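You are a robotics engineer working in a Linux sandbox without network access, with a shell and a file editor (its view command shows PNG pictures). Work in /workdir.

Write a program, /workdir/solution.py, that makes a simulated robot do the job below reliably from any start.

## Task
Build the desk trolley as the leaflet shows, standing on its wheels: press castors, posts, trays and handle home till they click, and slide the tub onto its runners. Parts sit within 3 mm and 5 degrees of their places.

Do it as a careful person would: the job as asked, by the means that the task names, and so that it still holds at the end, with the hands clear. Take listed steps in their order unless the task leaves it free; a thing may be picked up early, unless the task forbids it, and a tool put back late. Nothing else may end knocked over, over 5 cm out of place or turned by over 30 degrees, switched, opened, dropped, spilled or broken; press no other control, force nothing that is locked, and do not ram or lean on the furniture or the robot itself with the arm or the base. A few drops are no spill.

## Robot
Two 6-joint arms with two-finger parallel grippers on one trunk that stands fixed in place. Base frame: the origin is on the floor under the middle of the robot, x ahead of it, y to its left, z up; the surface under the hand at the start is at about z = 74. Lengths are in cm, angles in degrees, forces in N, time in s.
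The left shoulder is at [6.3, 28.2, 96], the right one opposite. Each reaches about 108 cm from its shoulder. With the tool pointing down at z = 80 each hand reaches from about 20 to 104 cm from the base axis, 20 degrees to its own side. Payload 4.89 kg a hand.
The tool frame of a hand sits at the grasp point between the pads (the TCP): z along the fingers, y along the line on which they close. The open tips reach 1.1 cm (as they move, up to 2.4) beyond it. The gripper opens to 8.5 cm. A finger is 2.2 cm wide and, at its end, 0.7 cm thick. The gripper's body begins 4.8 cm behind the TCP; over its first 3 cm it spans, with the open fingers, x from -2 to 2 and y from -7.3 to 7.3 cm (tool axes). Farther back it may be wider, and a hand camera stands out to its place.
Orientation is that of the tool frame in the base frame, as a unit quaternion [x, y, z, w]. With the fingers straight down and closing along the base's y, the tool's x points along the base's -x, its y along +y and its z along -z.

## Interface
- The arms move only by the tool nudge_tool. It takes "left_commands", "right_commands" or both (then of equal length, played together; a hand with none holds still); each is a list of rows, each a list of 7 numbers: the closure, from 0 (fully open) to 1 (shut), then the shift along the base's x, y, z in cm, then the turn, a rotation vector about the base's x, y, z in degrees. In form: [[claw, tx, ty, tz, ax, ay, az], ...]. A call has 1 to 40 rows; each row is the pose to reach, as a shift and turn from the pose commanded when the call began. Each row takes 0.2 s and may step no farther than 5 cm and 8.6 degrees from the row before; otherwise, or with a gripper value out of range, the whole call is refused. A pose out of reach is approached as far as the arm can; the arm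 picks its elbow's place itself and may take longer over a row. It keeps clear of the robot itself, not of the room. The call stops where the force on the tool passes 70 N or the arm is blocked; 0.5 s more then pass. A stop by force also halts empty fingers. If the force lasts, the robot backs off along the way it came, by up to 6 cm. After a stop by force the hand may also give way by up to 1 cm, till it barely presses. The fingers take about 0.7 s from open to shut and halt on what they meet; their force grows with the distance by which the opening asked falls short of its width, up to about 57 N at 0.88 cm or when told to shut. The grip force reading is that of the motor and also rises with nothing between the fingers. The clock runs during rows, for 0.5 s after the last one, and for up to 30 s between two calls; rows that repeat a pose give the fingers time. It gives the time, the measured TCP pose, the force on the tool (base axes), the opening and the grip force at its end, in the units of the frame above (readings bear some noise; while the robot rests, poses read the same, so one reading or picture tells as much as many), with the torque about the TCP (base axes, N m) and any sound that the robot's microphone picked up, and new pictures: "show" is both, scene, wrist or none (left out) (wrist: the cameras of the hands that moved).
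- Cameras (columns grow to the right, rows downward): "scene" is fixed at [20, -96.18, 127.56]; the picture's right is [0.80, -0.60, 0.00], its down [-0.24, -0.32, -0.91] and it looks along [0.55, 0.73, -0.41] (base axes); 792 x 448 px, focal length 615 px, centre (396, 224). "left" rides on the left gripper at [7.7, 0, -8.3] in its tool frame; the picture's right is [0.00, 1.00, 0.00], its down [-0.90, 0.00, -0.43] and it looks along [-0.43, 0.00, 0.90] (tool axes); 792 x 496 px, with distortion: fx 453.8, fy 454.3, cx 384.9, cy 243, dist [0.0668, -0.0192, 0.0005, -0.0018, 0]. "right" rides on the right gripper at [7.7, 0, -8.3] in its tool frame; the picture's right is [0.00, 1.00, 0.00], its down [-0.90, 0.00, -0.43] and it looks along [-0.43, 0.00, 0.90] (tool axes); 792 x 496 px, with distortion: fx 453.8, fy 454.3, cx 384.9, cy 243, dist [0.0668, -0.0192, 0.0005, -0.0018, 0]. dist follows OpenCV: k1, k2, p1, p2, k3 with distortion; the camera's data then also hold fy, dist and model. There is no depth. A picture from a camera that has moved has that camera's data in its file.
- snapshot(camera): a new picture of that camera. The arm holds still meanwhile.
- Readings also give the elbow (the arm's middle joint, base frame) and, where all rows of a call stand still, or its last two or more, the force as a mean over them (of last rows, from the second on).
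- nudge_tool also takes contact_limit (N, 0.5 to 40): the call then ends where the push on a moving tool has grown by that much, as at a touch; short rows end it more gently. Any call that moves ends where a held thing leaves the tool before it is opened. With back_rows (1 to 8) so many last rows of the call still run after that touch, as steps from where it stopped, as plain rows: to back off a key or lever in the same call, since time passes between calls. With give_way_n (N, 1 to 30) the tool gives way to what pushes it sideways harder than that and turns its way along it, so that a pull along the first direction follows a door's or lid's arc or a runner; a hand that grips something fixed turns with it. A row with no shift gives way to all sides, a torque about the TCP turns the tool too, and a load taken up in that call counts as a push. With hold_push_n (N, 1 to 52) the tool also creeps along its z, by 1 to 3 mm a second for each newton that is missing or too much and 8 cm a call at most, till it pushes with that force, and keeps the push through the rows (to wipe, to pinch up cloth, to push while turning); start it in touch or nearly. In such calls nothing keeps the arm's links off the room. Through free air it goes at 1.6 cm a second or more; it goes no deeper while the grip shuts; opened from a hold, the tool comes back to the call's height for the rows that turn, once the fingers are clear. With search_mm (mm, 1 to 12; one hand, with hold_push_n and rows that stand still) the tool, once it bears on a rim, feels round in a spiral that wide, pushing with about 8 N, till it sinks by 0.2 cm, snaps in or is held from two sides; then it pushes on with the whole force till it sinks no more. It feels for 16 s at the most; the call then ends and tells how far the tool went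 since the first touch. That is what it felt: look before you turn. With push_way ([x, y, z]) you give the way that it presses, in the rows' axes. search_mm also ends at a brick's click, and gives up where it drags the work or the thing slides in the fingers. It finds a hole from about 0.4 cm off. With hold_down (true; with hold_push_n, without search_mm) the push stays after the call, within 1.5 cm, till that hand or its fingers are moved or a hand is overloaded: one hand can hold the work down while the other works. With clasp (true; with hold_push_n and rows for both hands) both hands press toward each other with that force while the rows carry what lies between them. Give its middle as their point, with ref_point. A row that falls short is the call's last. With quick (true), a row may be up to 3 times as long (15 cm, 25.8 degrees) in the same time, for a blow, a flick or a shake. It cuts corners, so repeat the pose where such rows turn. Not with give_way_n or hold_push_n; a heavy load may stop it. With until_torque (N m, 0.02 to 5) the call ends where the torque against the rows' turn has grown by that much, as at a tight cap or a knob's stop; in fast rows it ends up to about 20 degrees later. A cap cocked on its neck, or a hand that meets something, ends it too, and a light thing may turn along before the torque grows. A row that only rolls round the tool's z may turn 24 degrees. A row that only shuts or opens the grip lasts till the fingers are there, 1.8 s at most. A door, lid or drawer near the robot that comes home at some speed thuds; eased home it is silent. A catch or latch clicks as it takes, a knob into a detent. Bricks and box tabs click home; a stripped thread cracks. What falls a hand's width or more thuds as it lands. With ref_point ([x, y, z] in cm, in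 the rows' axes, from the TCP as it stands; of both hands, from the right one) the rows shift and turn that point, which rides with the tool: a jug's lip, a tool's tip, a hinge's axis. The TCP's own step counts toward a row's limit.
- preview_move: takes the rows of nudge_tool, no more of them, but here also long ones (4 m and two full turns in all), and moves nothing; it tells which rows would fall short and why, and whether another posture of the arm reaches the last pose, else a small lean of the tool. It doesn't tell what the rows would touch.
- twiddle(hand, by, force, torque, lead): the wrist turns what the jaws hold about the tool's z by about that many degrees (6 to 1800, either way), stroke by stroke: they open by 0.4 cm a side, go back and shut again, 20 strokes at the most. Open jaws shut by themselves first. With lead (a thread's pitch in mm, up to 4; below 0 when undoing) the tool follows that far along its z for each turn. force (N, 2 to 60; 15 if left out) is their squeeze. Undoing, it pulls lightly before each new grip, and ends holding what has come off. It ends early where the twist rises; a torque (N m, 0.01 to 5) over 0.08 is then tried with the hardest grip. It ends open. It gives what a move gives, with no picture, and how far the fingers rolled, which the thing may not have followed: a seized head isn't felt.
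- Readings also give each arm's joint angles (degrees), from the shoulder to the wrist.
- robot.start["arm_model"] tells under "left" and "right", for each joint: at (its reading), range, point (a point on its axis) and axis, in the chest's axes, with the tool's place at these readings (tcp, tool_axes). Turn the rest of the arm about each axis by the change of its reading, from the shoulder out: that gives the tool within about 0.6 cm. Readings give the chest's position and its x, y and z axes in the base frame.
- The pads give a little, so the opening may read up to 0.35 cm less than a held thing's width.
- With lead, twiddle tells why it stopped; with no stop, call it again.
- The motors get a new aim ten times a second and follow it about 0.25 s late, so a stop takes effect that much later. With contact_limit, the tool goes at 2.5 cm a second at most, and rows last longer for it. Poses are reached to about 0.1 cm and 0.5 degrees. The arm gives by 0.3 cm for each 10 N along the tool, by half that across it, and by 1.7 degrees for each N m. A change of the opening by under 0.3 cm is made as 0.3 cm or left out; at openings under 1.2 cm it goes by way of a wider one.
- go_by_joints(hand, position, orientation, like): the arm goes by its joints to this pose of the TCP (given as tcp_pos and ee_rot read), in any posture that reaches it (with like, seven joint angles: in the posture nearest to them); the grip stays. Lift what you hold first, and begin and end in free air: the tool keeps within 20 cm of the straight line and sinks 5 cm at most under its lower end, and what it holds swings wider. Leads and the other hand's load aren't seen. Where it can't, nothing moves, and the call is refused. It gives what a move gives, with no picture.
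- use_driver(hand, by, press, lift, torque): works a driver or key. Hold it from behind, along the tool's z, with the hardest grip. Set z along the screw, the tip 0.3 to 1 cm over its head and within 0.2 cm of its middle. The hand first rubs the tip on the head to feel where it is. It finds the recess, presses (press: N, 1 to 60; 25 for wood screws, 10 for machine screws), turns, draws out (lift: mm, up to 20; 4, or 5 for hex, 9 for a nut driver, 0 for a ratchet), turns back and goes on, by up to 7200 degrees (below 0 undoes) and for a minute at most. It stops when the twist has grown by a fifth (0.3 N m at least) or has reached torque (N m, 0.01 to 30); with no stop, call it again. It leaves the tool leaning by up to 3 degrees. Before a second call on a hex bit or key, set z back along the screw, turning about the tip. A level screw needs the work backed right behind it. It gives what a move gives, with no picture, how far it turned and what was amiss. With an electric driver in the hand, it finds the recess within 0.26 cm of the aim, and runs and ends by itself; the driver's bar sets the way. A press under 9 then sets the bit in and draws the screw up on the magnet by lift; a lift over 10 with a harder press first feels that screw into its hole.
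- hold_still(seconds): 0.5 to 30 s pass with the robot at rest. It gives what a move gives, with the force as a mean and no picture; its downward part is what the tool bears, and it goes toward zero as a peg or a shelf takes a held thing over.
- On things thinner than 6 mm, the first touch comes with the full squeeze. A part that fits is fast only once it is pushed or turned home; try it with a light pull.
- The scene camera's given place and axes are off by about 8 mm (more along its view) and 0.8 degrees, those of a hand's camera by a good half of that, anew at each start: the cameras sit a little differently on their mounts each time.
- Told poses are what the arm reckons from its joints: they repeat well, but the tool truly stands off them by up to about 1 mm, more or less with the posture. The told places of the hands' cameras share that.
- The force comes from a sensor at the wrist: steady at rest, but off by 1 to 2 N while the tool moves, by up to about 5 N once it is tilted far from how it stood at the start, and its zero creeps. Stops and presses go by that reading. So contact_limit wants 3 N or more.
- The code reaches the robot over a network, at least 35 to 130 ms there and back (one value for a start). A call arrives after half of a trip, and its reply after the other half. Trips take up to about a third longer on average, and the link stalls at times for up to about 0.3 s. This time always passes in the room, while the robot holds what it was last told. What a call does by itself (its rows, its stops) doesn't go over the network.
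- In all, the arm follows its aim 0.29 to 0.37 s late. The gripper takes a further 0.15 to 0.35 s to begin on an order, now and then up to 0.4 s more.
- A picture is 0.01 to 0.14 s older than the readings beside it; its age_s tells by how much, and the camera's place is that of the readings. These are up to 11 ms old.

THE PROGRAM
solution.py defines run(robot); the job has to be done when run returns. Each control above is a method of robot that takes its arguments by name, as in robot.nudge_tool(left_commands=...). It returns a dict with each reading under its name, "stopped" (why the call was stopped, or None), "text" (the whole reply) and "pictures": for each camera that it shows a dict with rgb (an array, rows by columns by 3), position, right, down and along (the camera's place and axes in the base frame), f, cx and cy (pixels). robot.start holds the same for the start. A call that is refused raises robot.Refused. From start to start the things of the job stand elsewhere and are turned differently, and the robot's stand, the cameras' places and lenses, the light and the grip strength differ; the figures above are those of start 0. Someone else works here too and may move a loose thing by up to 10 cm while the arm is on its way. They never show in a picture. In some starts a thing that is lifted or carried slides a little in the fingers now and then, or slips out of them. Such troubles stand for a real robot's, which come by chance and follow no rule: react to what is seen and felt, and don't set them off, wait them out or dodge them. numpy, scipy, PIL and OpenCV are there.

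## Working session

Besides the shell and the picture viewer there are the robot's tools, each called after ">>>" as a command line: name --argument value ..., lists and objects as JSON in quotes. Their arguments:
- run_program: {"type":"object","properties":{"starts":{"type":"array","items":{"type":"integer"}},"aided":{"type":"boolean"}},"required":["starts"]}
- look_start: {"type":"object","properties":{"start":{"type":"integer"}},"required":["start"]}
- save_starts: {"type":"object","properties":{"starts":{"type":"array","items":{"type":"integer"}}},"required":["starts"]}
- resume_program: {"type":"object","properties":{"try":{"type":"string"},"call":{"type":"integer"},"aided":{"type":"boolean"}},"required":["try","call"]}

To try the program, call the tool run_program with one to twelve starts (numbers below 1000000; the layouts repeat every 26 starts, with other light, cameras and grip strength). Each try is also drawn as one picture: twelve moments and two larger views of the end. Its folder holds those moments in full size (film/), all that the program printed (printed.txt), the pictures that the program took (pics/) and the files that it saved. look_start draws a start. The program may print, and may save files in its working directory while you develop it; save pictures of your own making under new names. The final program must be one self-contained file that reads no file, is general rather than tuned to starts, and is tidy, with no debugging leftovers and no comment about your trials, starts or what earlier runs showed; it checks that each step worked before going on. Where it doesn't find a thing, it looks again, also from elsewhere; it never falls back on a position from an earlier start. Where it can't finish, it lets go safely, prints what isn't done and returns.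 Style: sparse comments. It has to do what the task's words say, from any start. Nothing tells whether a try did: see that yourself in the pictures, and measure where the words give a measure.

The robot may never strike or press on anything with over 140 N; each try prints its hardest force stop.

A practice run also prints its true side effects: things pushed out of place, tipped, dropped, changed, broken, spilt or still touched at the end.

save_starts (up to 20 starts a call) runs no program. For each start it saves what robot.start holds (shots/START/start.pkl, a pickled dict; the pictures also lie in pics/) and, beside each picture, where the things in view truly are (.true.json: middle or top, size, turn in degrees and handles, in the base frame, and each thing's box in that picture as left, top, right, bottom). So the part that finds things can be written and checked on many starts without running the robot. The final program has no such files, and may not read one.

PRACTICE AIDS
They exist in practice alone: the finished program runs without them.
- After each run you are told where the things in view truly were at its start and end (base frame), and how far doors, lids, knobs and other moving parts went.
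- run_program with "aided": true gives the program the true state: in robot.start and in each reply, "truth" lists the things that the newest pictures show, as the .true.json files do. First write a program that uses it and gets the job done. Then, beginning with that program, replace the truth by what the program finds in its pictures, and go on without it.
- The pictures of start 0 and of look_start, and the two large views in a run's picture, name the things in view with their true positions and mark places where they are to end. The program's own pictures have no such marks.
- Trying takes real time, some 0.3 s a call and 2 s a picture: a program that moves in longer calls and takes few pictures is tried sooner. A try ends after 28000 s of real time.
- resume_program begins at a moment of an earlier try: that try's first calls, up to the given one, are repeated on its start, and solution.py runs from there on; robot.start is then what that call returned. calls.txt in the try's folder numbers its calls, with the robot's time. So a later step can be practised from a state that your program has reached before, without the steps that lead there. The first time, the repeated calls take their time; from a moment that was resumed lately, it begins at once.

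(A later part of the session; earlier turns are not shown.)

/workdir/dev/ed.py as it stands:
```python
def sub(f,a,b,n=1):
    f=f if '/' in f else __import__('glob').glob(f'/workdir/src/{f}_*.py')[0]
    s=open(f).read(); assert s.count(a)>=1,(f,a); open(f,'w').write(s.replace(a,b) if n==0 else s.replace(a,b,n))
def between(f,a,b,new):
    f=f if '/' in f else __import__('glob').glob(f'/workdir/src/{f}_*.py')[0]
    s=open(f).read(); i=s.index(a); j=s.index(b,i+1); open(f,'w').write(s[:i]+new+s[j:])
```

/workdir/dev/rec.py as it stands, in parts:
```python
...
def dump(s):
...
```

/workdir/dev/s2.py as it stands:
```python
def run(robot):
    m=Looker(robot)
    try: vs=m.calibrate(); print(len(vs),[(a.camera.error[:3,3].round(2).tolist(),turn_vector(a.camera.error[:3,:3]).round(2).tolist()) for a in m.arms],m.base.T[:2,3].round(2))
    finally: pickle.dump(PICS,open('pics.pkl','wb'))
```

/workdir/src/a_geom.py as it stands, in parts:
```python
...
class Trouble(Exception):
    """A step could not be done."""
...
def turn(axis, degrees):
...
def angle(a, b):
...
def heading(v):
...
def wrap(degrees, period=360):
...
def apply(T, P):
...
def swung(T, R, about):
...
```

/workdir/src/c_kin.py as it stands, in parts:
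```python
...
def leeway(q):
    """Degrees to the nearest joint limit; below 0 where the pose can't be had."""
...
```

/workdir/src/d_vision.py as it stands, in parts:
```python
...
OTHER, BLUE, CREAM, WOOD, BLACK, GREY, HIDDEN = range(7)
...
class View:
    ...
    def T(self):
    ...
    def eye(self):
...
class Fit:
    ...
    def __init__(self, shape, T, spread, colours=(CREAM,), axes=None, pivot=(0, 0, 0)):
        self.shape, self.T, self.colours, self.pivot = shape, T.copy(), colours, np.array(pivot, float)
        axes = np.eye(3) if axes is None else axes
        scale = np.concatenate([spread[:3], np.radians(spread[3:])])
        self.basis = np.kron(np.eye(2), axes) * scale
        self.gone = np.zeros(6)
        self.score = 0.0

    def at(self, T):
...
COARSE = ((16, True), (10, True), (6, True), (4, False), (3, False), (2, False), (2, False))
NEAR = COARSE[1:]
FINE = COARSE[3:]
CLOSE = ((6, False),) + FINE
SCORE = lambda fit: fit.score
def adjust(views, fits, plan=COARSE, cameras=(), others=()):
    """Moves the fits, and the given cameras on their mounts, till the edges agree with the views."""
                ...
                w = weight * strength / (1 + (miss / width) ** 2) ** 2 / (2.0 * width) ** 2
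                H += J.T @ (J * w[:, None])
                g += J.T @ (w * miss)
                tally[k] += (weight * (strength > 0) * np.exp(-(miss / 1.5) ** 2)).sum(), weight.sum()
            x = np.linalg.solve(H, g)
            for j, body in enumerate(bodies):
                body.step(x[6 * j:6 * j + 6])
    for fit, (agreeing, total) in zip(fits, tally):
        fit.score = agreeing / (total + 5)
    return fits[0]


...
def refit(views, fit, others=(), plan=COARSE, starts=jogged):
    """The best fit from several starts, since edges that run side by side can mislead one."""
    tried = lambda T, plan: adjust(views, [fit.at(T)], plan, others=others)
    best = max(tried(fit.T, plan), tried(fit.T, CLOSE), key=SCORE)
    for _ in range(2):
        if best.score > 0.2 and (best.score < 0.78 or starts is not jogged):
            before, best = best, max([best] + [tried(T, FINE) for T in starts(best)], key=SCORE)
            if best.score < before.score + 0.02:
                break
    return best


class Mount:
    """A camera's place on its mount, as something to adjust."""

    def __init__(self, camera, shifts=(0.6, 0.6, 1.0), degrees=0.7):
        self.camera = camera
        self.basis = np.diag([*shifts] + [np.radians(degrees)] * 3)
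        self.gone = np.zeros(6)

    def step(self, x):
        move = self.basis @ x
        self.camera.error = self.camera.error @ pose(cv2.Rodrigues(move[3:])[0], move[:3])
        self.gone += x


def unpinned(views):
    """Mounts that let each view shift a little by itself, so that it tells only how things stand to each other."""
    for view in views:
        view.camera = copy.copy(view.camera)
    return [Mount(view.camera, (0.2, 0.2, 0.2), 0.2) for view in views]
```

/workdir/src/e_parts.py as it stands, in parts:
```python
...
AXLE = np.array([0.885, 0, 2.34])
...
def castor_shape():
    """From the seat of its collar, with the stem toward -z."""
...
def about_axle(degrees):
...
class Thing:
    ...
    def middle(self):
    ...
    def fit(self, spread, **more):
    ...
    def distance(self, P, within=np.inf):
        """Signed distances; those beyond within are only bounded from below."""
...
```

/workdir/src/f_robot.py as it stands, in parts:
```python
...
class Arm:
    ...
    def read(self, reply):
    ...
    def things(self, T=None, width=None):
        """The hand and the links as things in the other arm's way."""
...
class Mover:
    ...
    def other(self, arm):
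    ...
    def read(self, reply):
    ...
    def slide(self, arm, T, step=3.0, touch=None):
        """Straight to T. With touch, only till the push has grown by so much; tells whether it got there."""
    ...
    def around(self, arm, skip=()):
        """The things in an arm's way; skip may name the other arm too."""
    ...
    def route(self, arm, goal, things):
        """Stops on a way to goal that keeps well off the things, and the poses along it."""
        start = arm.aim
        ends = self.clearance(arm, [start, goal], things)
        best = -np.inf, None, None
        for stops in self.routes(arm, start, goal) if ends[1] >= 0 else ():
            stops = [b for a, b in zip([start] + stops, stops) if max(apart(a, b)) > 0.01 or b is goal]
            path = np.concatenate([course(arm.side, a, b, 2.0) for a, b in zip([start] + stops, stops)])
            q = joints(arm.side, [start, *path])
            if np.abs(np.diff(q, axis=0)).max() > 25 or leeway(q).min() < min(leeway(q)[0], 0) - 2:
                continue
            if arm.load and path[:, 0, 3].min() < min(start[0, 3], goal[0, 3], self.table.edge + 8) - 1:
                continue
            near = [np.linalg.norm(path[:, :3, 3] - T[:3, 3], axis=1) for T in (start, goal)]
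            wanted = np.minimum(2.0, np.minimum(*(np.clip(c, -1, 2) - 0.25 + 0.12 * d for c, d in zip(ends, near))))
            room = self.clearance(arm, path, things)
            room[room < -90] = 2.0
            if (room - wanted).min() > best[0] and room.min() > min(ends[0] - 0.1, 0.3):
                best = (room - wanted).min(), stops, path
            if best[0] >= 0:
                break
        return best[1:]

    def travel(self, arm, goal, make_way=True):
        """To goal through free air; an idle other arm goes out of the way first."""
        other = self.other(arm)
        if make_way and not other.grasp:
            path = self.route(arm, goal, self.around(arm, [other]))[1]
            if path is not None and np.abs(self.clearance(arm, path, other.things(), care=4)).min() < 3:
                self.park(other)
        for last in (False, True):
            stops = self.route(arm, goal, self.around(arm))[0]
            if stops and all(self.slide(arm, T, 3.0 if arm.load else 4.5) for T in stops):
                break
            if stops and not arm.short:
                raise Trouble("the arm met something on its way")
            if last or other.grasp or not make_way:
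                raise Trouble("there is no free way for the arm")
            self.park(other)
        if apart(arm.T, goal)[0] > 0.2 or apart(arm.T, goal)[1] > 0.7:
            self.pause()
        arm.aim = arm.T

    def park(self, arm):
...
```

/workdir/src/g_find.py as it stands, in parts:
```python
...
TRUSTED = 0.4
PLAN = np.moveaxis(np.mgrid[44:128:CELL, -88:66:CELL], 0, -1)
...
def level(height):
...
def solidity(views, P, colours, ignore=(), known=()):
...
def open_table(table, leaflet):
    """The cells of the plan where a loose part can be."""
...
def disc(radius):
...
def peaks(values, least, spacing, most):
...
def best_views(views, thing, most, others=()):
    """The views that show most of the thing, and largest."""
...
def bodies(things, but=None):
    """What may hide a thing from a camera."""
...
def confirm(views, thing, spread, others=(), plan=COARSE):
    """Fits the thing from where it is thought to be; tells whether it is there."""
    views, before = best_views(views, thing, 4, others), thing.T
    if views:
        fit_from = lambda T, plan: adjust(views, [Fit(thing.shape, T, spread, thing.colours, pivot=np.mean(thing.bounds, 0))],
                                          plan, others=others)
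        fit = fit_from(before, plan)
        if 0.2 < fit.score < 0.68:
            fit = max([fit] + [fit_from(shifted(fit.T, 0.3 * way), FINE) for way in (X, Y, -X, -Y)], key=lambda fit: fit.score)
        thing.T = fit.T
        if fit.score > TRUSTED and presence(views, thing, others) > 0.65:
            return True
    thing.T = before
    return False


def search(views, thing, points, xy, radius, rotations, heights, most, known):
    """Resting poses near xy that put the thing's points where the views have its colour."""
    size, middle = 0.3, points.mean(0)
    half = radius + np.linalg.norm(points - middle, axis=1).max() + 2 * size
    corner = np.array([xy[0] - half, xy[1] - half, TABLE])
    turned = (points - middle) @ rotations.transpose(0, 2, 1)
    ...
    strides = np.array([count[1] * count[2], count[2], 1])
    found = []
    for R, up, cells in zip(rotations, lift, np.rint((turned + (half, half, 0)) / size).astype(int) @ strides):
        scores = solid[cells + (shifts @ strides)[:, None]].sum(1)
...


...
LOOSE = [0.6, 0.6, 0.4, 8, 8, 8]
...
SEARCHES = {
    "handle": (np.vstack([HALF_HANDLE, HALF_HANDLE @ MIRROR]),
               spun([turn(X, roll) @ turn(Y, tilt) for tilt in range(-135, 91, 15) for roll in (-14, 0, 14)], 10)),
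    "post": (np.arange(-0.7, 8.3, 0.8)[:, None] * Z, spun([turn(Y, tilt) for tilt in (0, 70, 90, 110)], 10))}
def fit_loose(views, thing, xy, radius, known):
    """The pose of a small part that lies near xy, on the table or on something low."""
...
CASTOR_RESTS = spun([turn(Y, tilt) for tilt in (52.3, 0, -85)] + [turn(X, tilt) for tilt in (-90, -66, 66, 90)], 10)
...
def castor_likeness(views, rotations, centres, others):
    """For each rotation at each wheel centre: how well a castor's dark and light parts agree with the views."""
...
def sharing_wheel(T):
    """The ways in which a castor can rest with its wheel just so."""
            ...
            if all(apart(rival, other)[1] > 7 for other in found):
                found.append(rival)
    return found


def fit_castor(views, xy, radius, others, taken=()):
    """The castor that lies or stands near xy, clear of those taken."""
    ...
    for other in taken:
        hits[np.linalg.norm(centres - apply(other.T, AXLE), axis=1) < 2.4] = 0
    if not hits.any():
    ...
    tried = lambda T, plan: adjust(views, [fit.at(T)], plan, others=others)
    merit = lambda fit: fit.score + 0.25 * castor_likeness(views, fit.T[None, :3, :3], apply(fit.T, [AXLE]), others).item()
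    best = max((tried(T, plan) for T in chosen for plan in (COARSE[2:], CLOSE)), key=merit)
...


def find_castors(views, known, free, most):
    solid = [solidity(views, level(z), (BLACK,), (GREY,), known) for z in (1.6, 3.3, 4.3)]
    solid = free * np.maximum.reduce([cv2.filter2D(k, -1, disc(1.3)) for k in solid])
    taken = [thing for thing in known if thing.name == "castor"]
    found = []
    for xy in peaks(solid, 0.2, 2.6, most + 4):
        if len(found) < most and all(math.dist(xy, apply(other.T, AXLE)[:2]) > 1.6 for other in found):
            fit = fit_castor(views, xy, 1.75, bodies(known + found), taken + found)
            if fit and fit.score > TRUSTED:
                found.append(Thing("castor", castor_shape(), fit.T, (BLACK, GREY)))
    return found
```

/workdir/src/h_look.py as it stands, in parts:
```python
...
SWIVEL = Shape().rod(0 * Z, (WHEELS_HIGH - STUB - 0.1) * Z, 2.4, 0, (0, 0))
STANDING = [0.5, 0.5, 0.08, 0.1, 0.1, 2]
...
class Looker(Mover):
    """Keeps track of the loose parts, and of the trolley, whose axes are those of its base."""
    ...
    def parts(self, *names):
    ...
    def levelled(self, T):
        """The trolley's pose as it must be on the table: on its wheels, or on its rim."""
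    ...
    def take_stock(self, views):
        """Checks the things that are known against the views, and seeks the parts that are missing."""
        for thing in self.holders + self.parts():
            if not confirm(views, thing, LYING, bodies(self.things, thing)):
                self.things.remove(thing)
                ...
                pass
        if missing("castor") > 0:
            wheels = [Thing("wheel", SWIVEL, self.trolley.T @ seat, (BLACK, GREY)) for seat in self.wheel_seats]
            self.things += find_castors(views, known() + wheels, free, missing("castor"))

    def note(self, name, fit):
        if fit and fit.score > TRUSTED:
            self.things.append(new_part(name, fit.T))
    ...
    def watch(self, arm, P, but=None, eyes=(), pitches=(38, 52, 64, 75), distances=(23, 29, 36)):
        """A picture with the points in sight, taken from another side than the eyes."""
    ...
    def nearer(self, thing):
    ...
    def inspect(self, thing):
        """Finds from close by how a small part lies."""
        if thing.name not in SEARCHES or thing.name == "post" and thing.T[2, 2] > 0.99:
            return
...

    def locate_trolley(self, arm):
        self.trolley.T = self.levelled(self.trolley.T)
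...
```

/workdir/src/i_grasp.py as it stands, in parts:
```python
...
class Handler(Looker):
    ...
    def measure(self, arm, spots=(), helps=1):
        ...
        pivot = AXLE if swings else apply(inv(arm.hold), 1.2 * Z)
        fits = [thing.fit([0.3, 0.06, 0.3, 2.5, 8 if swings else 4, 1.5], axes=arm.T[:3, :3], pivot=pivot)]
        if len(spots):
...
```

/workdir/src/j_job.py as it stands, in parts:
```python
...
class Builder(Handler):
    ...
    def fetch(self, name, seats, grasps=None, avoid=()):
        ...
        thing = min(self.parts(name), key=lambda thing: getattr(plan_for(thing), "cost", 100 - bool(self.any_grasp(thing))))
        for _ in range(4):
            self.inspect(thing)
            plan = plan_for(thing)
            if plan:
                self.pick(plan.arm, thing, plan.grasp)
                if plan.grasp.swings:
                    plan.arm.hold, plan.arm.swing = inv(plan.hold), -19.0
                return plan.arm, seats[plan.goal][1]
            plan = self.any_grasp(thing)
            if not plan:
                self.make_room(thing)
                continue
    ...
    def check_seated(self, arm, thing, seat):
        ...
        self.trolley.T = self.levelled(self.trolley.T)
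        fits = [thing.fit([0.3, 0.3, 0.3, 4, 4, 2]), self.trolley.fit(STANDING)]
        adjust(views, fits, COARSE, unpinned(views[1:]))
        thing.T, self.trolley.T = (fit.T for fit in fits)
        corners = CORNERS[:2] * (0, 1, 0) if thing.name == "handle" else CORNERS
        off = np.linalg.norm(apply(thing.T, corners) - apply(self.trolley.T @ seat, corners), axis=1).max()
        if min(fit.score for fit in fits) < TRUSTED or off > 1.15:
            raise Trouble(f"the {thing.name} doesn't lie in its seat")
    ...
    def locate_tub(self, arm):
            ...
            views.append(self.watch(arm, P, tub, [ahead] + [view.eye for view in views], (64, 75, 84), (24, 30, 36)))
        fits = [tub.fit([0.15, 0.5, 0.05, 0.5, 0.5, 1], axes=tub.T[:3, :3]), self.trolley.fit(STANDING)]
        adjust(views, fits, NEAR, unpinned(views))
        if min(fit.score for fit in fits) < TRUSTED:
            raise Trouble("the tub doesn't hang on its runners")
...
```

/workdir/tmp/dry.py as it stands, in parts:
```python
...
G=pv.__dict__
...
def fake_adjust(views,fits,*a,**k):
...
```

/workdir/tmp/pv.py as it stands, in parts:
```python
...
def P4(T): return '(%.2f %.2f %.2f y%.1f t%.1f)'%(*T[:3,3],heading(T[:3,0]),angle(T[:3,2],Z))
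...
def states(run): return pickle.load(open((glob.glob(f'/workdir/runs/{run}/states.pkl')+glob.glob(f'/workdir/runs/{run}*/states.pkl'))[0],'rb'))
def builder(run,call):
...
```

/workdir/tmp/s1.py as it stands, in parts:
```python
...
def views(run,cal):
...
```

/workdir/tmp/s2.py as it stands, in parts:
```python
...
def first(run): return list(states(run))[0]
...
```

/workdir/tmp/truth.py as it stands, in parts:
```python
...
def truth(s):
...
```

View /workdir/tmp/a.png

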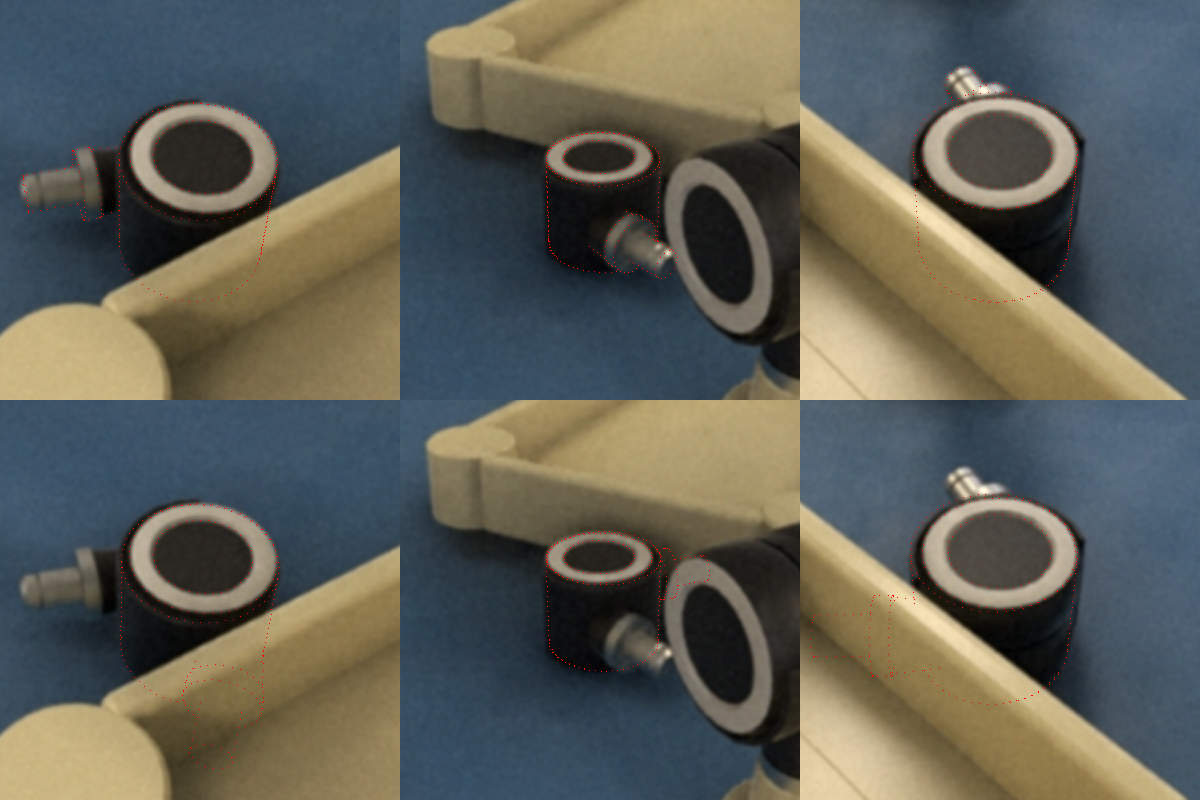

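```bash
cd /workdir && PYTHONPATH=dev python3 - <<'E'
from ed import *
sub('d','''        fit.score = agreeing / (total + 5)
''','''        fit.score, fit.evidence = agreeing / (total + 5), (agreeing - 0.45 * total) / len(views)
''')
sub('d','''        self.score = 0.0
''','''        self.score = self.evidence = 0.0
''')
between('g','''    merit = lambda fit''','''def find_castors''','''    likeness = lambda T: castor_likeness(views, T[None, :3, :3], apply(T, [AXLE]), others).item()
    merit = lambda fit: fit.evidence + 40 * likeness(fit.T)
    best = max((tried(T, plan) for T in chosen for plan in (COARSE[2:], CLOSE)), key=merit)
    rivals = sharing_wheel(best.T)
    scores = castor_likeness(views, rivals[:, :3, :3], apply(best.T, [AXLE]), others)[:, 0]
    best = max([best] + [tried(T, FINE) for T in rivals[np.argsort(-scores)[:8]]], key=merit)
    return refit(views, best, others, COARSE[2:])


''')
sub('g','''    found = []
    for R in CASTOR_RESTS:''','''    found = [T]
    for R in CASTOR_RESTS:''')
sub('g','''                found.append(rival)
    return found
''','''                found.append(rival)
    return np.array(found)
''')
between('g','''        fit_from = lambda T, plan''','''        thing.T = fit.T
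        if fit.score > TRUSTED and''','''        fit = refit(views, thing.fit(spread, pivot=np.mean(thing.bounds, 0)), others, plan)
''')
sub('d','''    best = max(tried(fit.T, plan), tried(fit.T, CLOSE), key=SCORE)
    for _ in range(2):
        if best.score > 0.2 and (best.score < 0.78 or starts is not jogged):
            before, best = best, max([best] + [tried(T, FINE) for T in starts(best)], key=SCORE)
            if best.score < before.score + 0.02:
                break
    return best
''','''    best = max(tried(fit.T, plan), tried(fit.T, CLOSE), key=SCORE)
    for _ in range(2):
        before = best
        if best.score > 0.2 and (best.score < 0.78 or starts is not jogged):
            best = max([best] + [tried(T, FINE) for T in starts(best)], key=SCORE)
        if best.score < before.score + 0.02:
            break
    return best


def register(views, fits, others=(), pinned=1, starts=jogged):
    """Fits a part and the trolley to each other. All but the first views may shift a little, as the arms' readings do."""
    part, trolley = fits
    part = refit(views, part, [*others, (trolley.shape, trolley.T)], starts=starts)
    trolley = refit(views, trolley, [*others, (part.shape, part.T)])
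    fits = [fit.at(fit.T) for fit in (part, trolley)]
    for view in views[pinned:]:
        view.camera = copy.copy(view.camera)
    adjust(views, fits, FINE, [Mount(view.camera, (0.2, 0.2, 0.2), 0.2) for view in views[pinned:]], others)
    return fits
''')
s=open('src/d_vision.py').read(); s=s[:s.index('def unpinned')].rstrip()+'\n'; open('src/d_vision.py','w').write(s)
E
cd tmp; OMP_NUM_THREADS=1 python3 c1.py '0[34]*' | awk '/DIFF/{print} END{print NR}' 
```

```text
start21 43 castor(83.71 -43.50 74.85 y-27.2 t88.5) 0.7 | (83.78 -43.53 75.01 y123.6 t50.8) 0.74 0.43 2.5s DIFF
start21 71 the castor 0.29 | (71.34 -11.96 74.91 y142.4 t64.4) 0.76 0.74 3.0s DIFF
start25 37 the castor 0.28 | (67.11 -24.47 75.00 y128.8 t51.7) 0.70 0.48 2.8s DIFF
start25 52 the castor 0.27 | (67.05 -24.48 75.07 y132.1 t50.5) 0.63 0.43 2.6s DIFF
start8 37 the castor 0.3 | (82.90 -34.57 75.02 y160.1 t52.2) 0.76 0.49 2.3s DIFF
start9 38 the castor 0.23 | (61.45 -23.71 75.66 y-90.2 t3.4) 0.70 0.27 2.6s DIFF
start9 53 castor(61.36 -22.68 77.43 y-79.5 t54.4) 0.42 | (61.50 -23.83 75.60 y-89.8 t1.0) 0.76 0.30 2.8s DIFF
start9 69 castor(86.50 -22.36 75.38 y-124.3 t89.9) 0.77 | (86.21 -22.59 75.38 y22.5 t89.9) 0.71 0.69 3.2s DIFF
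start9 79 the castor 0.26 | (61.45 -23.84 75.63 y-90.1 t1.1) 0.69 0.24 3.0s DIFF
start9 94 castor(61.55 -22.33 77.31 y-89.9 t55.6) 0.53 | (61.54 -23.87 75.57 y-90.6 t0.4) 0.70 0.38 2.8s DIFF
start9 110 castor(61.55 -22.28 77.39 y-91.5 t56.3) 0.48 | (61.56 -23.69 75.65 y-90.5 t4.6) 0.70 0.38 2.8s DIFF
start9 126 castor(61.52 -22.29 77.38 y-90.0 t57.3) 0.55 | (61.52 -23.77 75.61 y-90.3 t2.2) 0.70 0.33 2.6s DIFF
start9 142 castor(61.54 -22.28 77.76 y-90.3 t65.6) 0.55 | (61.53 -23.69 75.66 y-90.6 t4.7) 0.72 0.38 2.9s DIFF
start9 158 castor(61.25 -22.74 77.16 y-87.1 t47.3) 0.35 | (61.49 -23.90 75.56 y-90.1 t0.9) 0.75 0.33 2.9s DIFF
47
```

```bash
cd /workdir && PYTHONPATH=dev python3 - <<'E'
from ed import *
sub('g','''    return refit(views, best, others, COARSE[2:])
''','''    twin = best.T @ swung(np.eye(4), turn(AXLE + 0.3 * Z, 180), AXLE)
    return max((refit(views, fit.at(T), others, COARSE[2:]) for T in (best.T, twin)), key=merit)
''')
E
cd tmp; OMP_NUM_THREADS=1 python3 c1.py '0[34]*' | awk '/DIFF/{print} END{print NR}' | cut -c1-130; cat sv.py | head -40; cat s4.py
```

```text
start21 43 castor(83.71 -43.50 74.85 y-27.2 t88.5) 0.7 | (83.78 -43.53 75.01 y123.6 t50.8) 0.74 0.43 3.2s DIFF
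start21 71 the castor 0.29 | (71.34 -11.96 74.91 y142.4 t64.4) 0.76 0.74 3.6s DIFF
start25 37 the castor 0.28 | (67.11 -24.47 75.00 y128.8 t51.7) 0.70 0.48 3.5s DIFF
start25 52 the castor 0.27 | (67.05 -24.48 75.07 y132.1 t50.5) 0.63 0.43 3.7s DIFF
start8 37 the castor 0.3 | (82.90 -34.57 75.02 y160.1 t52.2) 0.76 0.49 3.7s DIFF
start9 38 the castor 0.23 | (61.45 -23.71 75.66 y-90.2 t3.4) 0.70 0.27 3.5s DIFF
start9 53 castor(61.36 -22.68 77.43 y-79.5 t54.4) 0.42 | (61.50 -23.83 75.60 y-89.8 t1.0) 0.76 0.30 3.4s DIFF
start9 79 the castor 0.26 | (61.45 -23.84 75.63 y-90.1 t1.1) 0.69 0.24 4.0s DIFF
start9 94 castor(61.55 -22.33 77.31 y-89.9 t55.6) 0.53 | (61.54 -23.87 75.57 y-90.6 t0.4) 0.70 0.38 3.1s DIFF
start9 110 castor(61.55 -22.28 77.39 y-91.5 t56.3) 0.48 | (61.56 -23.69 75.65 y-90.5 t4.6) 0.70 0.38 3.3s DIFF
start9 126 castor(61.52 -22.29 77.38 y-90.0 t57.3) 0.55 | (61.52 -23.77 75.61 y-90.3 t2.2) 0.70 0.33 3.5s DIFF
start9 142 castor(61.54 -22.28 77.76 y-90.3 t65.6) 0.55 | (61.53 -23.69 75.66 y-90.6 t4.7) 0.72 0.38 3.4s DIFF
start9 158 castor(61.25 -22.74 77.16 y-87.1 t47.3) 0.35 | (61.49 -23.90 75.56 y-90.1 t0.9) 0.75 0.33 3.6s DIFF
47
from dv import *
load_src('abcdefgh',globals())
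def views(run,name='pics.pkl'):
    cams={h:Camera() for h in HANDS}; out=[]
    for d in pickle.load(open(f'/workdir/runs/{run}/{name}','rb')):
        p=dict(d['pic']); p['rgb']=cv2.imdecode(p['rgb'],1); h=d['cam']; o='left' if h=='right' else 'right'
        out.append(View(p,cams[h],[(hand_shape(round(d['w'][h],1),False),d['T'][h]),(hand_shape(round(d['w'][o],1)),d['T'][o])]))
        cams[h].error=d.get('err',np.eye(4)); out[-1].tools=d['T']; out[-1].hand=h
    return out,cams
def rgb(v): return np.clip(v.image[::-1,::-1,::-1],0,255).astype(np.uint8)
def lab(v): return PAL[v.label][::-1,::-1]
import time
def P4(T): return '(%.2f %.2f %.2f y%.1f t%.1f)'%(*T[:3,3],heading(T[:3,0]),angle(T[:3,2],Z))

from truth import truth
def stock(run):
    vs,c=views(run); m=Looker.__new__(Looker)
    m.base,m.shelf,m.top=m.trays=[Thing(k,tray_shape(k)) for k in ('base','shelf','top')]
    m.arms=[Arm(h) for h in HANDS]
    for a in m.arms: a.camera=c[a.name]; a.camera.error=np.eye(4)
    for t,f in zip(m.trays,find_trays(vs[:12],m.trays,most_views=1)): t.T=f.T
    m.align_cameras(vs[:12],vs[12:26]); return m,vs[:26]
def tr(s,name): return [(t['centre'],t['yaw'],t['tilt']) for t in truth(s) if name in t['name']]
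"""redo take_stock offline -> tmp/states/N.pkl"""
from s2 import *
os.makedirs('/workdir/tmp/states',exist_ok=True)
for run in sys.argv[1:]:
    b=builder(run,first(run)); vs,_=views(run,1)
    if not b.parts('handle'): b.things=[t for t in b.things if t.name!='castor']; b.take_stock(vs); print(run,[(t.name,P4(t.T)) for t in b.parts('handle','castor')])
    d=states(run)[first(run)]
    d['things']=[{k:(dict(v.__dict__) if k=='shape' else v) for k,v in t.__dict__.items() if k!='crate'} for t in b.things]
    pickle.dump(d,open('/workdir/tmp/states/%s.pkl'%run.split('start')[1],'wb'))
```

```bash
cd /workdir && PYTHONPATH=dev python3 - <<'E'
from ed import *
s=open('src/g_find.py').read()
s=s[:s.index('def find_castors')]+'''def find_castors(views, known, free, most):
    solid = [solidity(views, level(z), (BLACK,), (GREY,), known) for z in (1.6, 3.3, 4.3)]
    solid = free * np.maximum.reduce([cv2.filter2D(k, -1, disc(1.3)) for k in solid])
    taken = [thing for thing in known if thing.name in ("castor", "wheel")]
    found, doubtful = [], []
    clear = lambda xy, gap: all(math.dist(xy[:2], other.middle[:2]) > gap for other in found)
    for xy in peaks(solid, 0.2, 2.2, most + 4):
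        if len(found) < most and clear(xy, 1.8):
            fit = fit_castor(views, xy, 1.75, bodies(known + found), taken + found)
            if fit and fit.score > TRUSTED:
                (found if fit.score > 0.6 else doubtful).append(Thing("castor", castor_shape(), fit.T, fit.colours))
    for castor in doubtful:
        if len(found) < most and clear(castor.middle, 2.4):
            found.append(castor)
    return found
'''
open('src/g_find.py','w').write(s)
sub('g','''        hits[np.linalg.norm(centres - apply(other.T, AXLE), axis=1) < 2.4] = 0''','''        hits[other.distance(centres) < 0.9] = 0''')
sub('h','''        if missing("castor") > 0:
            wheels = [Thing("wheel", SWIVEL, self.trolley.T @ seat, (BLACK, GREY)) for seat in self.wheel_seats]
            self.things += find_castors(views, known() + wheels, free, missing("castor"))
''','''        if missing("castor") > 0:
            self.things += find_castors(views, known() + self.wheels(), free, missing("castor"))

    def wheels(self):
        return [Thing("wheel", SWIVEL, self.trolley.T @ seat, (BLACK, GREY)) for seat in self.wheel_seats]
''')
sub('h','''        for thing in self.holders + self.parts():
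            if not confirm(''','''        for thing in self.holders + self.parts():
            if thing.name == "castor" or not confirm(''')
between('h','''        if thing.name not in SEARCHES or''','''    def locate_trolley''','''        if thing.name not in ("castor", *SEARCHES) or thing.name == "post" and thing.T[2, 2] > 0.99:
            return
        arm, views = self.nearer(thing), []
        for pitches in ((10, 25, 40), (45, 58), (45, 58)):
            views.append(self.watch(arm, apply(thing.T, thing.core), thing, [view.eye for view in views], pitches,
                                    (19, 24, 31) if thing.name == "castor" else (23, 29, 36)))
        rest = [other for other in self.things[1:] if other is not thing]
        if thing.name == "castor":
            return self.inspect_castors(views, thing)
        if not confirm(views, thing, LOOSE, bodies(rest)):
            thing.T = fit_loose(views, thing, thing.middle[:2], 1.5, rest).T
            if not confirm(views, thing, LOOSE, bodies(rest), FINE):
                raise Trouble(f"the {thing.name} is not where it was")

    def inspect_castors(self, views, first):
        """Finds a castor afresh, and with it those that lie close by."""
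        off = lambda castor, spot=first.middle: math.dist(castor.middle, spot)
        near = sorted((castor for castor in self.parts("castor") if off(castor) < 6), key=off)
        known = [thing for thing in self.things[1:] if thing not in near] + self.wheels()
        found = find_castors(views, known, np.linalg.norm(PLAN - first.middle[:2], axis=2) < 7, len(near))
        if not found:
            raise Trouble("the castor is not where it was")
        unseen = sorted(near, key=lambda old: min(off(new, old.middle) for new in found))[len(found):]
        for old, new in zip([castor for castor in near if castor not in unseen], sorted(found, key=off)):
            old.T = new.T
        if first in unseen:
            raise Trouble("the castor is not where it was")

''')
between('i','''        fits = [thing.fit([0.3, 0.06''','''        if min(fit.score''','''        fit = thing.fit([0.3, 0.06, 0.3, 2.5, 8 if swings else 4, 1.5], axes=arm.T[:3, :3], pivot=pivot)
        starts = (lambda fit: [fit.T @ about_axle(by) for by in (-15, -10, -5, 5, 10, 15)]) if swings else jogged
        if len(spots):
            self.trolley.T = self.levelled(self.trolley.T)
            others = bodies([other for other in self.things if other is not thing], self.trolley)
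            fits = register(views, [fit, self.trolley.fit(STANDING)], others, 1, starts)
        else:
            fits = [refit(views, fit, bodies(self.things, thing), starts=starts)]
''')
sub('j','''        fits = [thing.fit([0.3, 0.3, 0.3, 4, 4, 2]), self.trolley.fit(STANDING)]
        adjust(views, fits, COARSE, unpinned(views[1:]))
''','''        fits = register(views, [thing.fit([0.3, 0.3, 0.3, 4, 4, 2]), self.trolley.fit(STANDING)])
''')
sub('j','''        fits = [tub.fit([0.15, 0.5, 0.05, 0.5, 0.5, 1], axes=tub.T[:3, :3]), self.trolley.fit(STANDING)]
        adjust(views, fits, NEAR, unpinned(views))
''','''        fits = register(views, [tub.fit([0.15, 0.5, 0.05, 0.5, 0.5, 1], axes=tub.T[:3, :3]), self.trolley.fit(STANDING)], pinned=0)
''')
sub('d','''NEAR = COARSE[1:]
''','')
# routes
sub('f','''            if np.abs(np.diff(q, axis=0)).max() > 25 or leeway(q).min() < min(leeway(q)[0], 0) - 2:
                continue
''','''            if np.abs(np.diff(q, axis=0)).max() > 25 or leeway(q).min() < min(leeway(q)[0], 0) - 0.5:
                continue
''')
sub('f','''            room[room < -90] = 2.0
''','''            room[np.cumprod(room < -90) * (ends[0] < -90) > 0] = 2.0
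''')
sub('f','''room.min() > min(ends[0] - 0.1, 0.3):''','''room.min() > np.clip(ends[0] - 0.1, -3, 0.3):''')
sub('f','''        for last in (False, True):
            stops = self.route(arm, goal, self.around(arm))[0]
            if stops and all(self.slide(arm, T, 3.0 if arm.load else 4.5) for T in stops):
                break
            if stops and not arm.short:
                raise Trouble("the arm met something on its way")
            if last or other.grasp or not make_way:
                raise Trouble("there is no free way for the arm")
            self.park(other)
''','''        for _ in range(4):
            stops = self.route(arm, goal, self.around(arm))[0]
            if stops and all(self.slide(arm, T, 3.0 if arm.load else 4.5) for T in stops):
                break
            if stops and not arm.short:
                raise Trouble("the arm met something on its way")
            if make_way and not other.grasp:
                self.park(other)
        else:
            raise Trouble("there is no free way for the arm")
''')
E
grep -n 'NEAR\|unpinned' src/*.py; cd tmp; cat s2.py | head -30; cat truth.py; cat d3.py dry.py
```

```text
src/d_vision.py:118:    out = cv2.remap(image, uv.reshape(-1, 1000, 2), None, cv2.INTER_LINEAR, borderMode=cv2.BORDER_REPLICATE)
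from s1 import *
def first(run): return list(states(run))[0]
if __name__=='__main__':
  for run in sys.argv[1:]:
    b=builder(run,first(run)); vs,_=views(run,1)
    known=[t for t in b.things[1:] if t.name not in('handle','castor')]; free=open_table(b.table,b.leaflet); thing=new_part('handle')
    solid = free * np.maximum.reduce([solidity(vs, level(z), (CREAM,), (), known) for z in (0.9, 2.2, 3.6, 6.3)])
    print(run,b.table.edge,[(t.name,P4(t.T)) for t in b.holders])
    for xy in peaks(cv2.filter2D((solid > 0.4) * solid, -1, disc(6)), 0.015, 8, 3):
        poses = search(vs, thing, *SEARCHES['handle'][:1], xy, 3.6, SEARCHES['handle'][1], (0, 0.9, 1.7, 2.6), 5, known)
        print(xy)
        for T in poses:
            f=best_fit(vs,thing,[T],LOOSE,bodies(known),4); print('   ',P4(T),P4(f.T),round(f.score,2))
    cv2.imwrite(f'/workdir/tmp/sol_{run}.png',(solid*255)[::-1,::-1].astype(np.uint8))
import json,glob,pickle
def truth(s):
    T={}
    for f in glob.glob(f'/workdir/shots/{s}/pics/*.true.json'):
        for t in json.load(open(f))['things']:
            T[(t['name'],tuple(t['centre']))]=t
    return list(T.values())
if __name__=='__main__':
  for s in range(32):
    d=pickle.load(open(f'/workdir/shots/{s}/start.pkl','rb'))
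    print('==',s,d['left_tcp_pos'],d['right_tcp_pos'],d['chest position'],d['chest axes'][0], d['pictures']['scene']['position'], d['pictures']['left']['f'])
    T=truth(s)
    o=''
    for n in ['base','shelf','top','tub','handle','castor']:
        for t in T:
            if n in t['name']: o+=f" {n}:{t['centre']},{t['yaw']:.0f},{t['tilt']};"
    print(o)
    P=[t for t in T if 'post' in t['name']]
    if P: print('  posts',len(P),P[0]['centre'],P[0]['yaw'], set(t['name'] for t in T)-{'desk trolley base','desk trolley shelf','desk trolley top','small hanging tub','small push handle','small castor','short post'})
from dry import *
import traceback
def go(n):
    b=dry(builder(n,None)); out=[]; t0=time.process_time()
    def pick(arm,thing,grasp,_p=b.pick): out.append(arm.name[0].upper()+('x' if thing.name=='castor' and not grasp.swings else '')); _p(arm,thing,grasp)
    b.pick=pick
    for nm,tag in (('make_room','+room'),('drag','+drag'),('put_aside','+put'),('hand_over','+pass'),('clear_away','+clr')):
        def w(*a,_f=getattr(b,nm),_t=tag,**k): out.append(_t+(':'+a[0].name[:3] if _t=='+clr' else '')); return _f(*a,**k)
        setattr(b,nm,w)
    def travel(arm,goal,*a,_t=b.travel):
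        A=arm.aim
        try: _t(arm,goal,*a)
        except Trouble: out.append(f'\n   travel {arm.name} {arm.load and arm.load.name} {P4(A)} -> {P4(goal)} {b.clearance(arm,[A,goal]).round(2)} q {joints(arm.side,[A,goal]).round(0).tolist()} other {P4(b.other(arm).T)}\n'); raise
    b.travel=travel
    def persist(step,*a):
        t=time.process_time(); out.append(' '+step.__name__.replace('mount_','')[:2])
        if os.environ.get('QUICK') and step.__name__=='mount_post': b.attach(b.parts('post')[0],flat(*a[0][:2],a[1]*TIER+RIM,0)); out.pop(); return
        try: step(*a)
        except Trouble as e:
            out.append(f'[!{e}]'); cv2.imwrite(f'/workdir/tmp/fail_{n}.png',__import__('plan').plan_img(b,label=n))
            for arm in b.arms: arm.grasp=arm.load=None
            raise
        if time.process_time()-t>6: out.append('(%.0fs)'%(time.process_time()-t))
        if step.__name__=='turn_over': out.append('<%.0f,%.0f,%.0f>'%(b.trolley.T[0,3]-b.table.edge,b.trolley.T[1,3],heading(b.trolley.T[:3,0])))
    b.persist=persist; b.calibrate=lambda: None
    try: b.build(); b.withdraw()
    except Trouble: pass
    except Exception: out.append(traceback.format_exc()[-500:])
    print(n,''.join(out),b.robot.calls,'%.0fs'%(time.process_time()-t0),flush=True)
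if __name__=='__main__':
    import multiprocessing as mp
    mp.Pool(2).map(go,sys.argv[1:] or sorted([f[:-4] for f in os.listdir('states')],key=int),1)
"""Planning-only robot: moves as told, sees everything as believed."""
from pv import *
import pv, time
G=pv.__dict__
class Fake:
    Refused=KeyError
    def __init__(s,b): s.b=b; s.calls=0; s.rows=0; s.st={a.name:[a.T.copy(),a.width] for a in b.arms}
    def reply(s):
        r=dict(text='heard: snap',stopped=None); s.calls+=1
        for h,(T,w) in s.st.items():
            r[h+'_ee_rot']=Rotation.from_matrix(T[:3,:3]).as_quat(); r[h+'_tcp_pos']=T[:3,3]; r[h+'_ft_force']=[0,0,0]; r[h+'_grip_width']=w
        return r
    def hold_still(s,**k): return s.reply()
    def nudge_tool(s,**k):
        for a in s.b.arms:
            if a.name+'_commands' in k:
                rows=np.array(k[a.name+'_commands']); row=rows[-1]; T=s.st[a.name][0]; s.rows+=len(rows)
                assert np.linalg.norm(np.diff(np.vstack([np.zeros(7),rows]),axis=0)[:,1:4],axis=1).max()<5
                s.st[a.name]=[pose(Rotation.from_rotvec(np.radians(row[4:])).as_matrix()@T[:3,:3],T[:3,3]+row[1:4]),a.grasp.width if a.grasp and row[0]==1 else 8.5*(1-row[0])]
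        return s.reply()
class V:
    def __init__(s,arm): s.eye=(arm.T@LENS)[:3,3]; s.camera=arm.camera
def fake_adjust(views,fits,*a,**k):
    for f in fits: f.score=1
    return fits[0]
G['confirm']=lambda *a,**k: True
G['adjust']=fake_adjust
G['fit_loose']=lambda views,thing,*a: fake_adjust(views,[thing.fit(LOOSE)])
Mover.look=lambda s,arm: V(arm)
def dry(b): b.robot=Fake(b); return b
```

```bash
cd /workdir/tmp && cat >> dry.py <<'E'
G['refit']=lambda views,fit,*a,**k: fake_adjust(views,[fit])
G['register']=lambda views,fits,*a,**k: (fake_adjust(views,fits),fits)[1]
Looker.inspect_castors=lambda *a: None
E
cat s1.py | head -20; cat > c4.py <<'E'
"""survey castor benchmark"""
from s2 import *
from truth import truth
import pv,time
def go(run):
    n=int(run.split('start')[1]); b=builder(run,first(run)); vs,_=views(run,1)
    b.things=[t for t in b.things if t.name!='castor']
    if not b.parts('handle'): b.things+=builder(str(n),None).parts('handle')
    t=time.process_time(); F=find_castors(vs,b.things[1:],open_table(b.table,b.leaflet),4); t=time.process_time()-t
    TR=[x for x in truth(n)+(truth(n+26) if n<6 else []) if 'castor' in x['name'] and x['size'][0]<3]; out=[]
    for c in F:
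        sc=adjust(best_views(vs,c,5,bodies(b.things)),[c.fit([.05,.05,.05,1,1,1])],FINE[2:],others=bodies(b.things)).score
        p=apply(c.T,-0.4*Z); m=min(TR,key=lambda x:math.dist(x['centre'],p),default=None)
        if m and math.dist(m['centre'],p)<0.7 and abs(m['tilt']-angle(c.T[:3,2],Z))<8 and abs(wrap(m['yaw']-heading(c.T[:3,0])))<12: out.append('ok%.2f'%sc)
        else: out.append(P4(c.T)+'%.2f'%sc+(str((m['centre'],m['yaw'],m['tilt'])) if m and math.dist(m['centre'],p)<5 else ''))
    print(n,len(F),*out,'%.0fs'%t,flush=True)
    b.things+=F; d=states(run)[first(run)]
    d['things']=[{k:(dict(v.__dict__) if k=='shape' else v) for k,v in t.__dict__.items() if k!='crate'} for t in b.things]
    pickle.dump(d,open('/workdir/tmp/states/%s.pkl'%n,'wb'))
if __name__=='__main__':
    import multiprocessing as mp
    R={}
    for r in sorted(glob.glob('/workdir/runs/04[345]_*')): R[int(r.split('start')[1])]=os.path.basename(r)
    mp.Pool(2).map(go,[R[k] for k in sorted(R) if not sys.argv[1:] or str(k) in sys.argv[1:]],1)
E
OMP_NUM_THREADS=1 python3 c4.py
```

```text
from pv import *
import time
def views(run,cal):
    n=len(pics(run)); cams={h:Camera() for h in HANDS}
    vs=[view(run,k,cams[pics(run)[k]['cam']]) for k in range(n)]
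    st=list(states(run).values())[0]
    if cal:
        for h,a in zip(HANDS,st['arms']): cams[h].error=a[0]
    return vs,cams
if __name__=='__main__':
  for run in sys.argv[1:]:
    for cal,most,spread in ((0,1,LYING),(0,1,[.6,.6,.8,.05,.05,4]),(1,3,LYING)):
        vs,cams=views(run,cal); wide=vs[:12]
        trays=[Thing('base',tray_shape('base')),new_part('shelf'),new_part('top')]
        t=time.process_time()
        spots=find_rectangles(wide,(20.9,13.9),2.2,(CREAM,),4)
        print(run,cal,[c.error[:3,3].round(2) for c in cams.values()])
        for T in spots:
            print('  ',T[:2,3].round(0),' | '.join(tray.name+' '+' '.join('%.2f'%best_fit(wide,tray,[P],spread,(),most).score for P in tray_poses(tray,T)) for tray in trays))
1 4 ok0.76 ok0.74 ok0.80 ok0.74 25s
0 4 (84.01 -33.52 74.60 y-8.2 t87.5)0.64([84.4, -33.4, 74.7], 143.0, 52) ok0.76 ok0.74 ok0.75 28s
2 4 (85.55 -45.29 74.63 y-96.8 t83.0)0.70([85.5, -45.8, 74.7], 86.0, 52) ok0.78 ok0.64 (98.96 -23.48 74.92 y173.5 t49.7)0.79 25s
3 4 ok0.62 ok0.77 (73.82 -25.02 75.90 y-3.6 t46.2)0.65 ok0.54 26s
4 4 ok0.80 ok0.79 ok0.77 ok0.64 25s
5 4 (95.63 -14.14 74.98 y-10.6 t52.3)0.81 (80.71 -24.71 74.94 y37.8 t51.1)0.86 (70.83 3.74 74.96 y-145.9 t49.4)0.76 (68.51 -2.67 75.00 y162.6 t51.5)0.78 25s
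6 4 ok0.79 (100.74 -0.43 74.86 y-177.7 t51.4)0.83 ok0.79 ok0.77 21s
8 4 ok0.71 ok0.79 ok0.77 ok0.73 23s
7 4 ok0.73 ok0.64 ok0.81 (68.85 4.81 74.70 y-53.3 t63.9)0.51([68.6, 4.2, 74.6], 99.0, 67) 53s
9 4 ok0.76 ok0.80 ok0.81 (61.52 -23.89 75.60 y-90.1 t0.9)0.78 24s
10 4 ok0.81 ok0.65 ok0.68 (98.87 -28.62 74.65 y-19.2 t86.0)0.80 24s
11 4 ok0.76 (76.06 -2.39 74.91 y-150.3 t49.5)0.72([75.6, -6.2, 74.7], -92.0, 52) ok0.79 (105.00 -9.40 74.57 y-24.0 t84.6)0.80 31s
12 4 ok0.71 ok0.80 ok0.64 ok0.79 25s
13 4 ok0.83 ok0.82 ok0.78 ok0.79 20s
14 4 ok0.70 ok0.70 ok0.70 ok0.79 24s
15 4 ok0.80 ok0.80 ok0.82 ok0.74 25s
16 4 ok0.76 ok0.77 ok0.77 ok0.78 22s
17 4 ok0.69 ok0.75 ok0.80 ok0.81 22s
18 4 ok0.72 ok0.78 ok0.74 ok0.74 26s
19 4 ok0.80 (85.79 -31.48 74.53 y-90.9 t84.3)0.72([85.7, -31.9, 74.7], 105.0, 52) (68.27 -22.15 75.85 y67.3 t1.5)0.60([69.3, -19.8, 74.7], -113.0, 52) ok0.80 24s
20 4 ok0.75 ok0.78 ok0.75 ok0.74 21s
21 4 ok0.77 ok0.75 (97.85 -14.11 74.91 y-35.8 t52.2)0.81 ok0.77 24s
22 4 ok0.74 ok0.80 ok0.83 ok0.81 20s
23 4 ok0.78 ok0.69 ok0.76 ok0.76 25s
24 4 ok0.72 ok0.69 ok0.80 ok0.70 33s
25 4 ok0.76 ok0.74 ok0.75 ok0.71 26s
```

```bash
cd /workdir && PYTHONPATH=dev python3 - <<'E'
from ed import *
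sub('g','''    merit = lambda fit: fit.evidence + 40 * likeness(fit.T)
''','''    merit = lambda fit: fit.evidence + 40 * likeness(fit.T) - 12 * (fit.T[2, 0] > 0.9)
''')
E
cd tmp; export OMP_NUM_THREADS=1; python3 c4.py 0 2 10 11 19; time QUICK=1 python3 d3.py 2>&1 | cut -c1-330
```

```text
2 4 ok0.74 ok0.78 ok0.64 (98.96 -23.48 74.92 y173.5 t49.7)0.79 25s
0 4 ok0.65 ok0.76 ok0.74 ok0.75 27s
10 4 ok0.81 ok0.65 ok0.68 (98.94 -28.67 74.94 y151.5 t51.7)0.78 24s
11 4 ok0.76 (76.06 -2.39 74.91 y-150.3 t49.5)0.72([75.6, -6.2, 74.7], -92.0, 52) ok0.79 (105.14 -9.41 74.86 y169.8 t49.8)0.77 30s
19 4 ok0.80 ok0.76 ok0.80 (84.76 -28.64 76.04 y105.3 t4.2)0.45([85.7, -31.9, 74.7], 105.0, 52) 33s
1  caR caR caR caR tu+clr:hanR+put+dragLL<19,-11,-90> trL trR haL+pass haR pu 332 16s
0  caR caR caR caR tu+dragLL(9s)<19,-12,90> trL trR haR haR pu 310 23s
3  caR caR caR caR tu+clr:hanR+put+dragLL<19,-6,90> trL trR haR+pass haR pu 350 22s
2  caR caR caR caRx+putR tu+dragLR(13s)<19,-23,90> trL trR haR haR pu 328 36s
4  caR caL caL caR tu+dragLL(9s)<19,-2,90> trL trR haL haR pu 297 21s
5  caR caR caR caR tu+clr:hanL+put+dragLL<19,-7,90> trL trR haL+pass haR pu 334 15s
6  caR caR caR ca+room+dragR tu+clr:hanL+put+dragLL<19,-8,-90> trL trR haL+pass haR pu 348 18s
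7  caR caR(6s) caLx+putRx(9s) ca+room+dragLx(7s) tu+dragLL<19,-6,90> trL trR haL+pass haR pu 361 42s
8  caR caR caR ca+room+dragR tu+dragL
   travel left base (61.40 -21.47 79.30 y-90.0 t90.0) -> (69.05 -21.47 83.88 y90.0 t90.0) [2.72 2.19] q [[53.0, 88.0, 49.0, 227.0, 143.0, 90.0], [48.0, 87.0, 41.0, 218.0, 138.0, -90.0]] other (46.00 -46.00 104.00 y-170.0 t170.0)
[!there is no free way for the arm] 146 28s
10  caR caR caR ca+room+dragRx(7s) tu+dragLL<19,-5,90> trL trR haL haR pu 328 26s
9  caL caL caL caRx+putRx(10s) tu+clr:hanL+put+dragLL(6s)<19,-6,90> trL trR haL+pass haR pu 356 34s
11  caR caR caR caR tu+clr:hanL+put+dragLL<19,-6,90> trL trR haL+pass haR pu 329 13s
12  caR caR caR caR tu+dragLL(7s)<19,-7,90> trL trR haR haR pu 317 24s
13  caR caR caR caR tu+dragLR(9s)<19,-17,90> trL trR haR haR pu 319 28s
14  caR caR caRx ca+room+dragRx(6s) tu+clr:hanR+put+dragLL<19,-15,-90> trL trR haL+pass haR[!the trolley can't be held] 321 28s
15  caR caR caR caLx tu+clr:hanL+put+dragLL<19,-11,90> trL trR haL+pass haR pu 343 18s
16  caR caR caR caR tu+dragL
   travel left base (56.20 -11.51 79.30 y-90.0 t90.0) -> (63.85 -11.51 83.88 y90.0 t90.0) [3.   2.68] q [[51.0, 78.0, 77.0, 245.0, 141.0, 90.0], [46.0, 75.0, 73.0, 238.0, 136.0, -90.0]] other (46.00 -46.00 104.00 y-170.0 t170.0)
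[!there is no free way for the arm] 126 15s
17  caR caL caR caRx tu+clr:hanL+put+dragLL<19,-2,90> trL trR haL+pass haR pu 332 18s
19  caR caR caR ca+room+clr:tubR+put[!there is no free spot for the tub] 84 12s
18  caR caR caR caR tu+clr:hanR+put+dragLL<19,-12,90> trL trR haR+pass haR pu 352 19s
20  caR caR caL caR tu+dragLL(9s)<19,-12,90> trL trR haL+pass haR pu 316 21s
21  caR caR caR caR tu+clr:hanL+put+dragLR(8s)<19,-21,90> trR trR haL+pass haR pu 343 29s
22  caR caR caL caR tu+dragL
   travel left base (51.40 -16.54 79.30 y-90.0 t90.0) -> (59.05 -16.54 83.88 y90.0 t90.0) [3.   1.91] q [[58.0, 80.0, 71.0, 241.0, 148.0, 90.0], [52.0, 76.0, 68.0, 235.0, 142.0, -90.0]] other (46.00 -46.00 104.00 y-170.0 t170.0)
[!there is no free way for the arm] 122 21s
23  caR caR caR caR tu+clr:hanR+put+dragLR(7s)<19,-21,90> trL trR haR+pass+pass haR pu 348 19s
25  caR caR caR caR tu+clr:hanL+put+dragLR<19,-16,90> trL trR haL+pass haR pu 345 18s
24  caL(10s) caRx(9s) caLx+putL(13s) caR tu+dragLL<19,1,90> trL trR haL haR pu 321 47s
real	5m23.379s
user	10m11.108s
sys	0m1.713s
```

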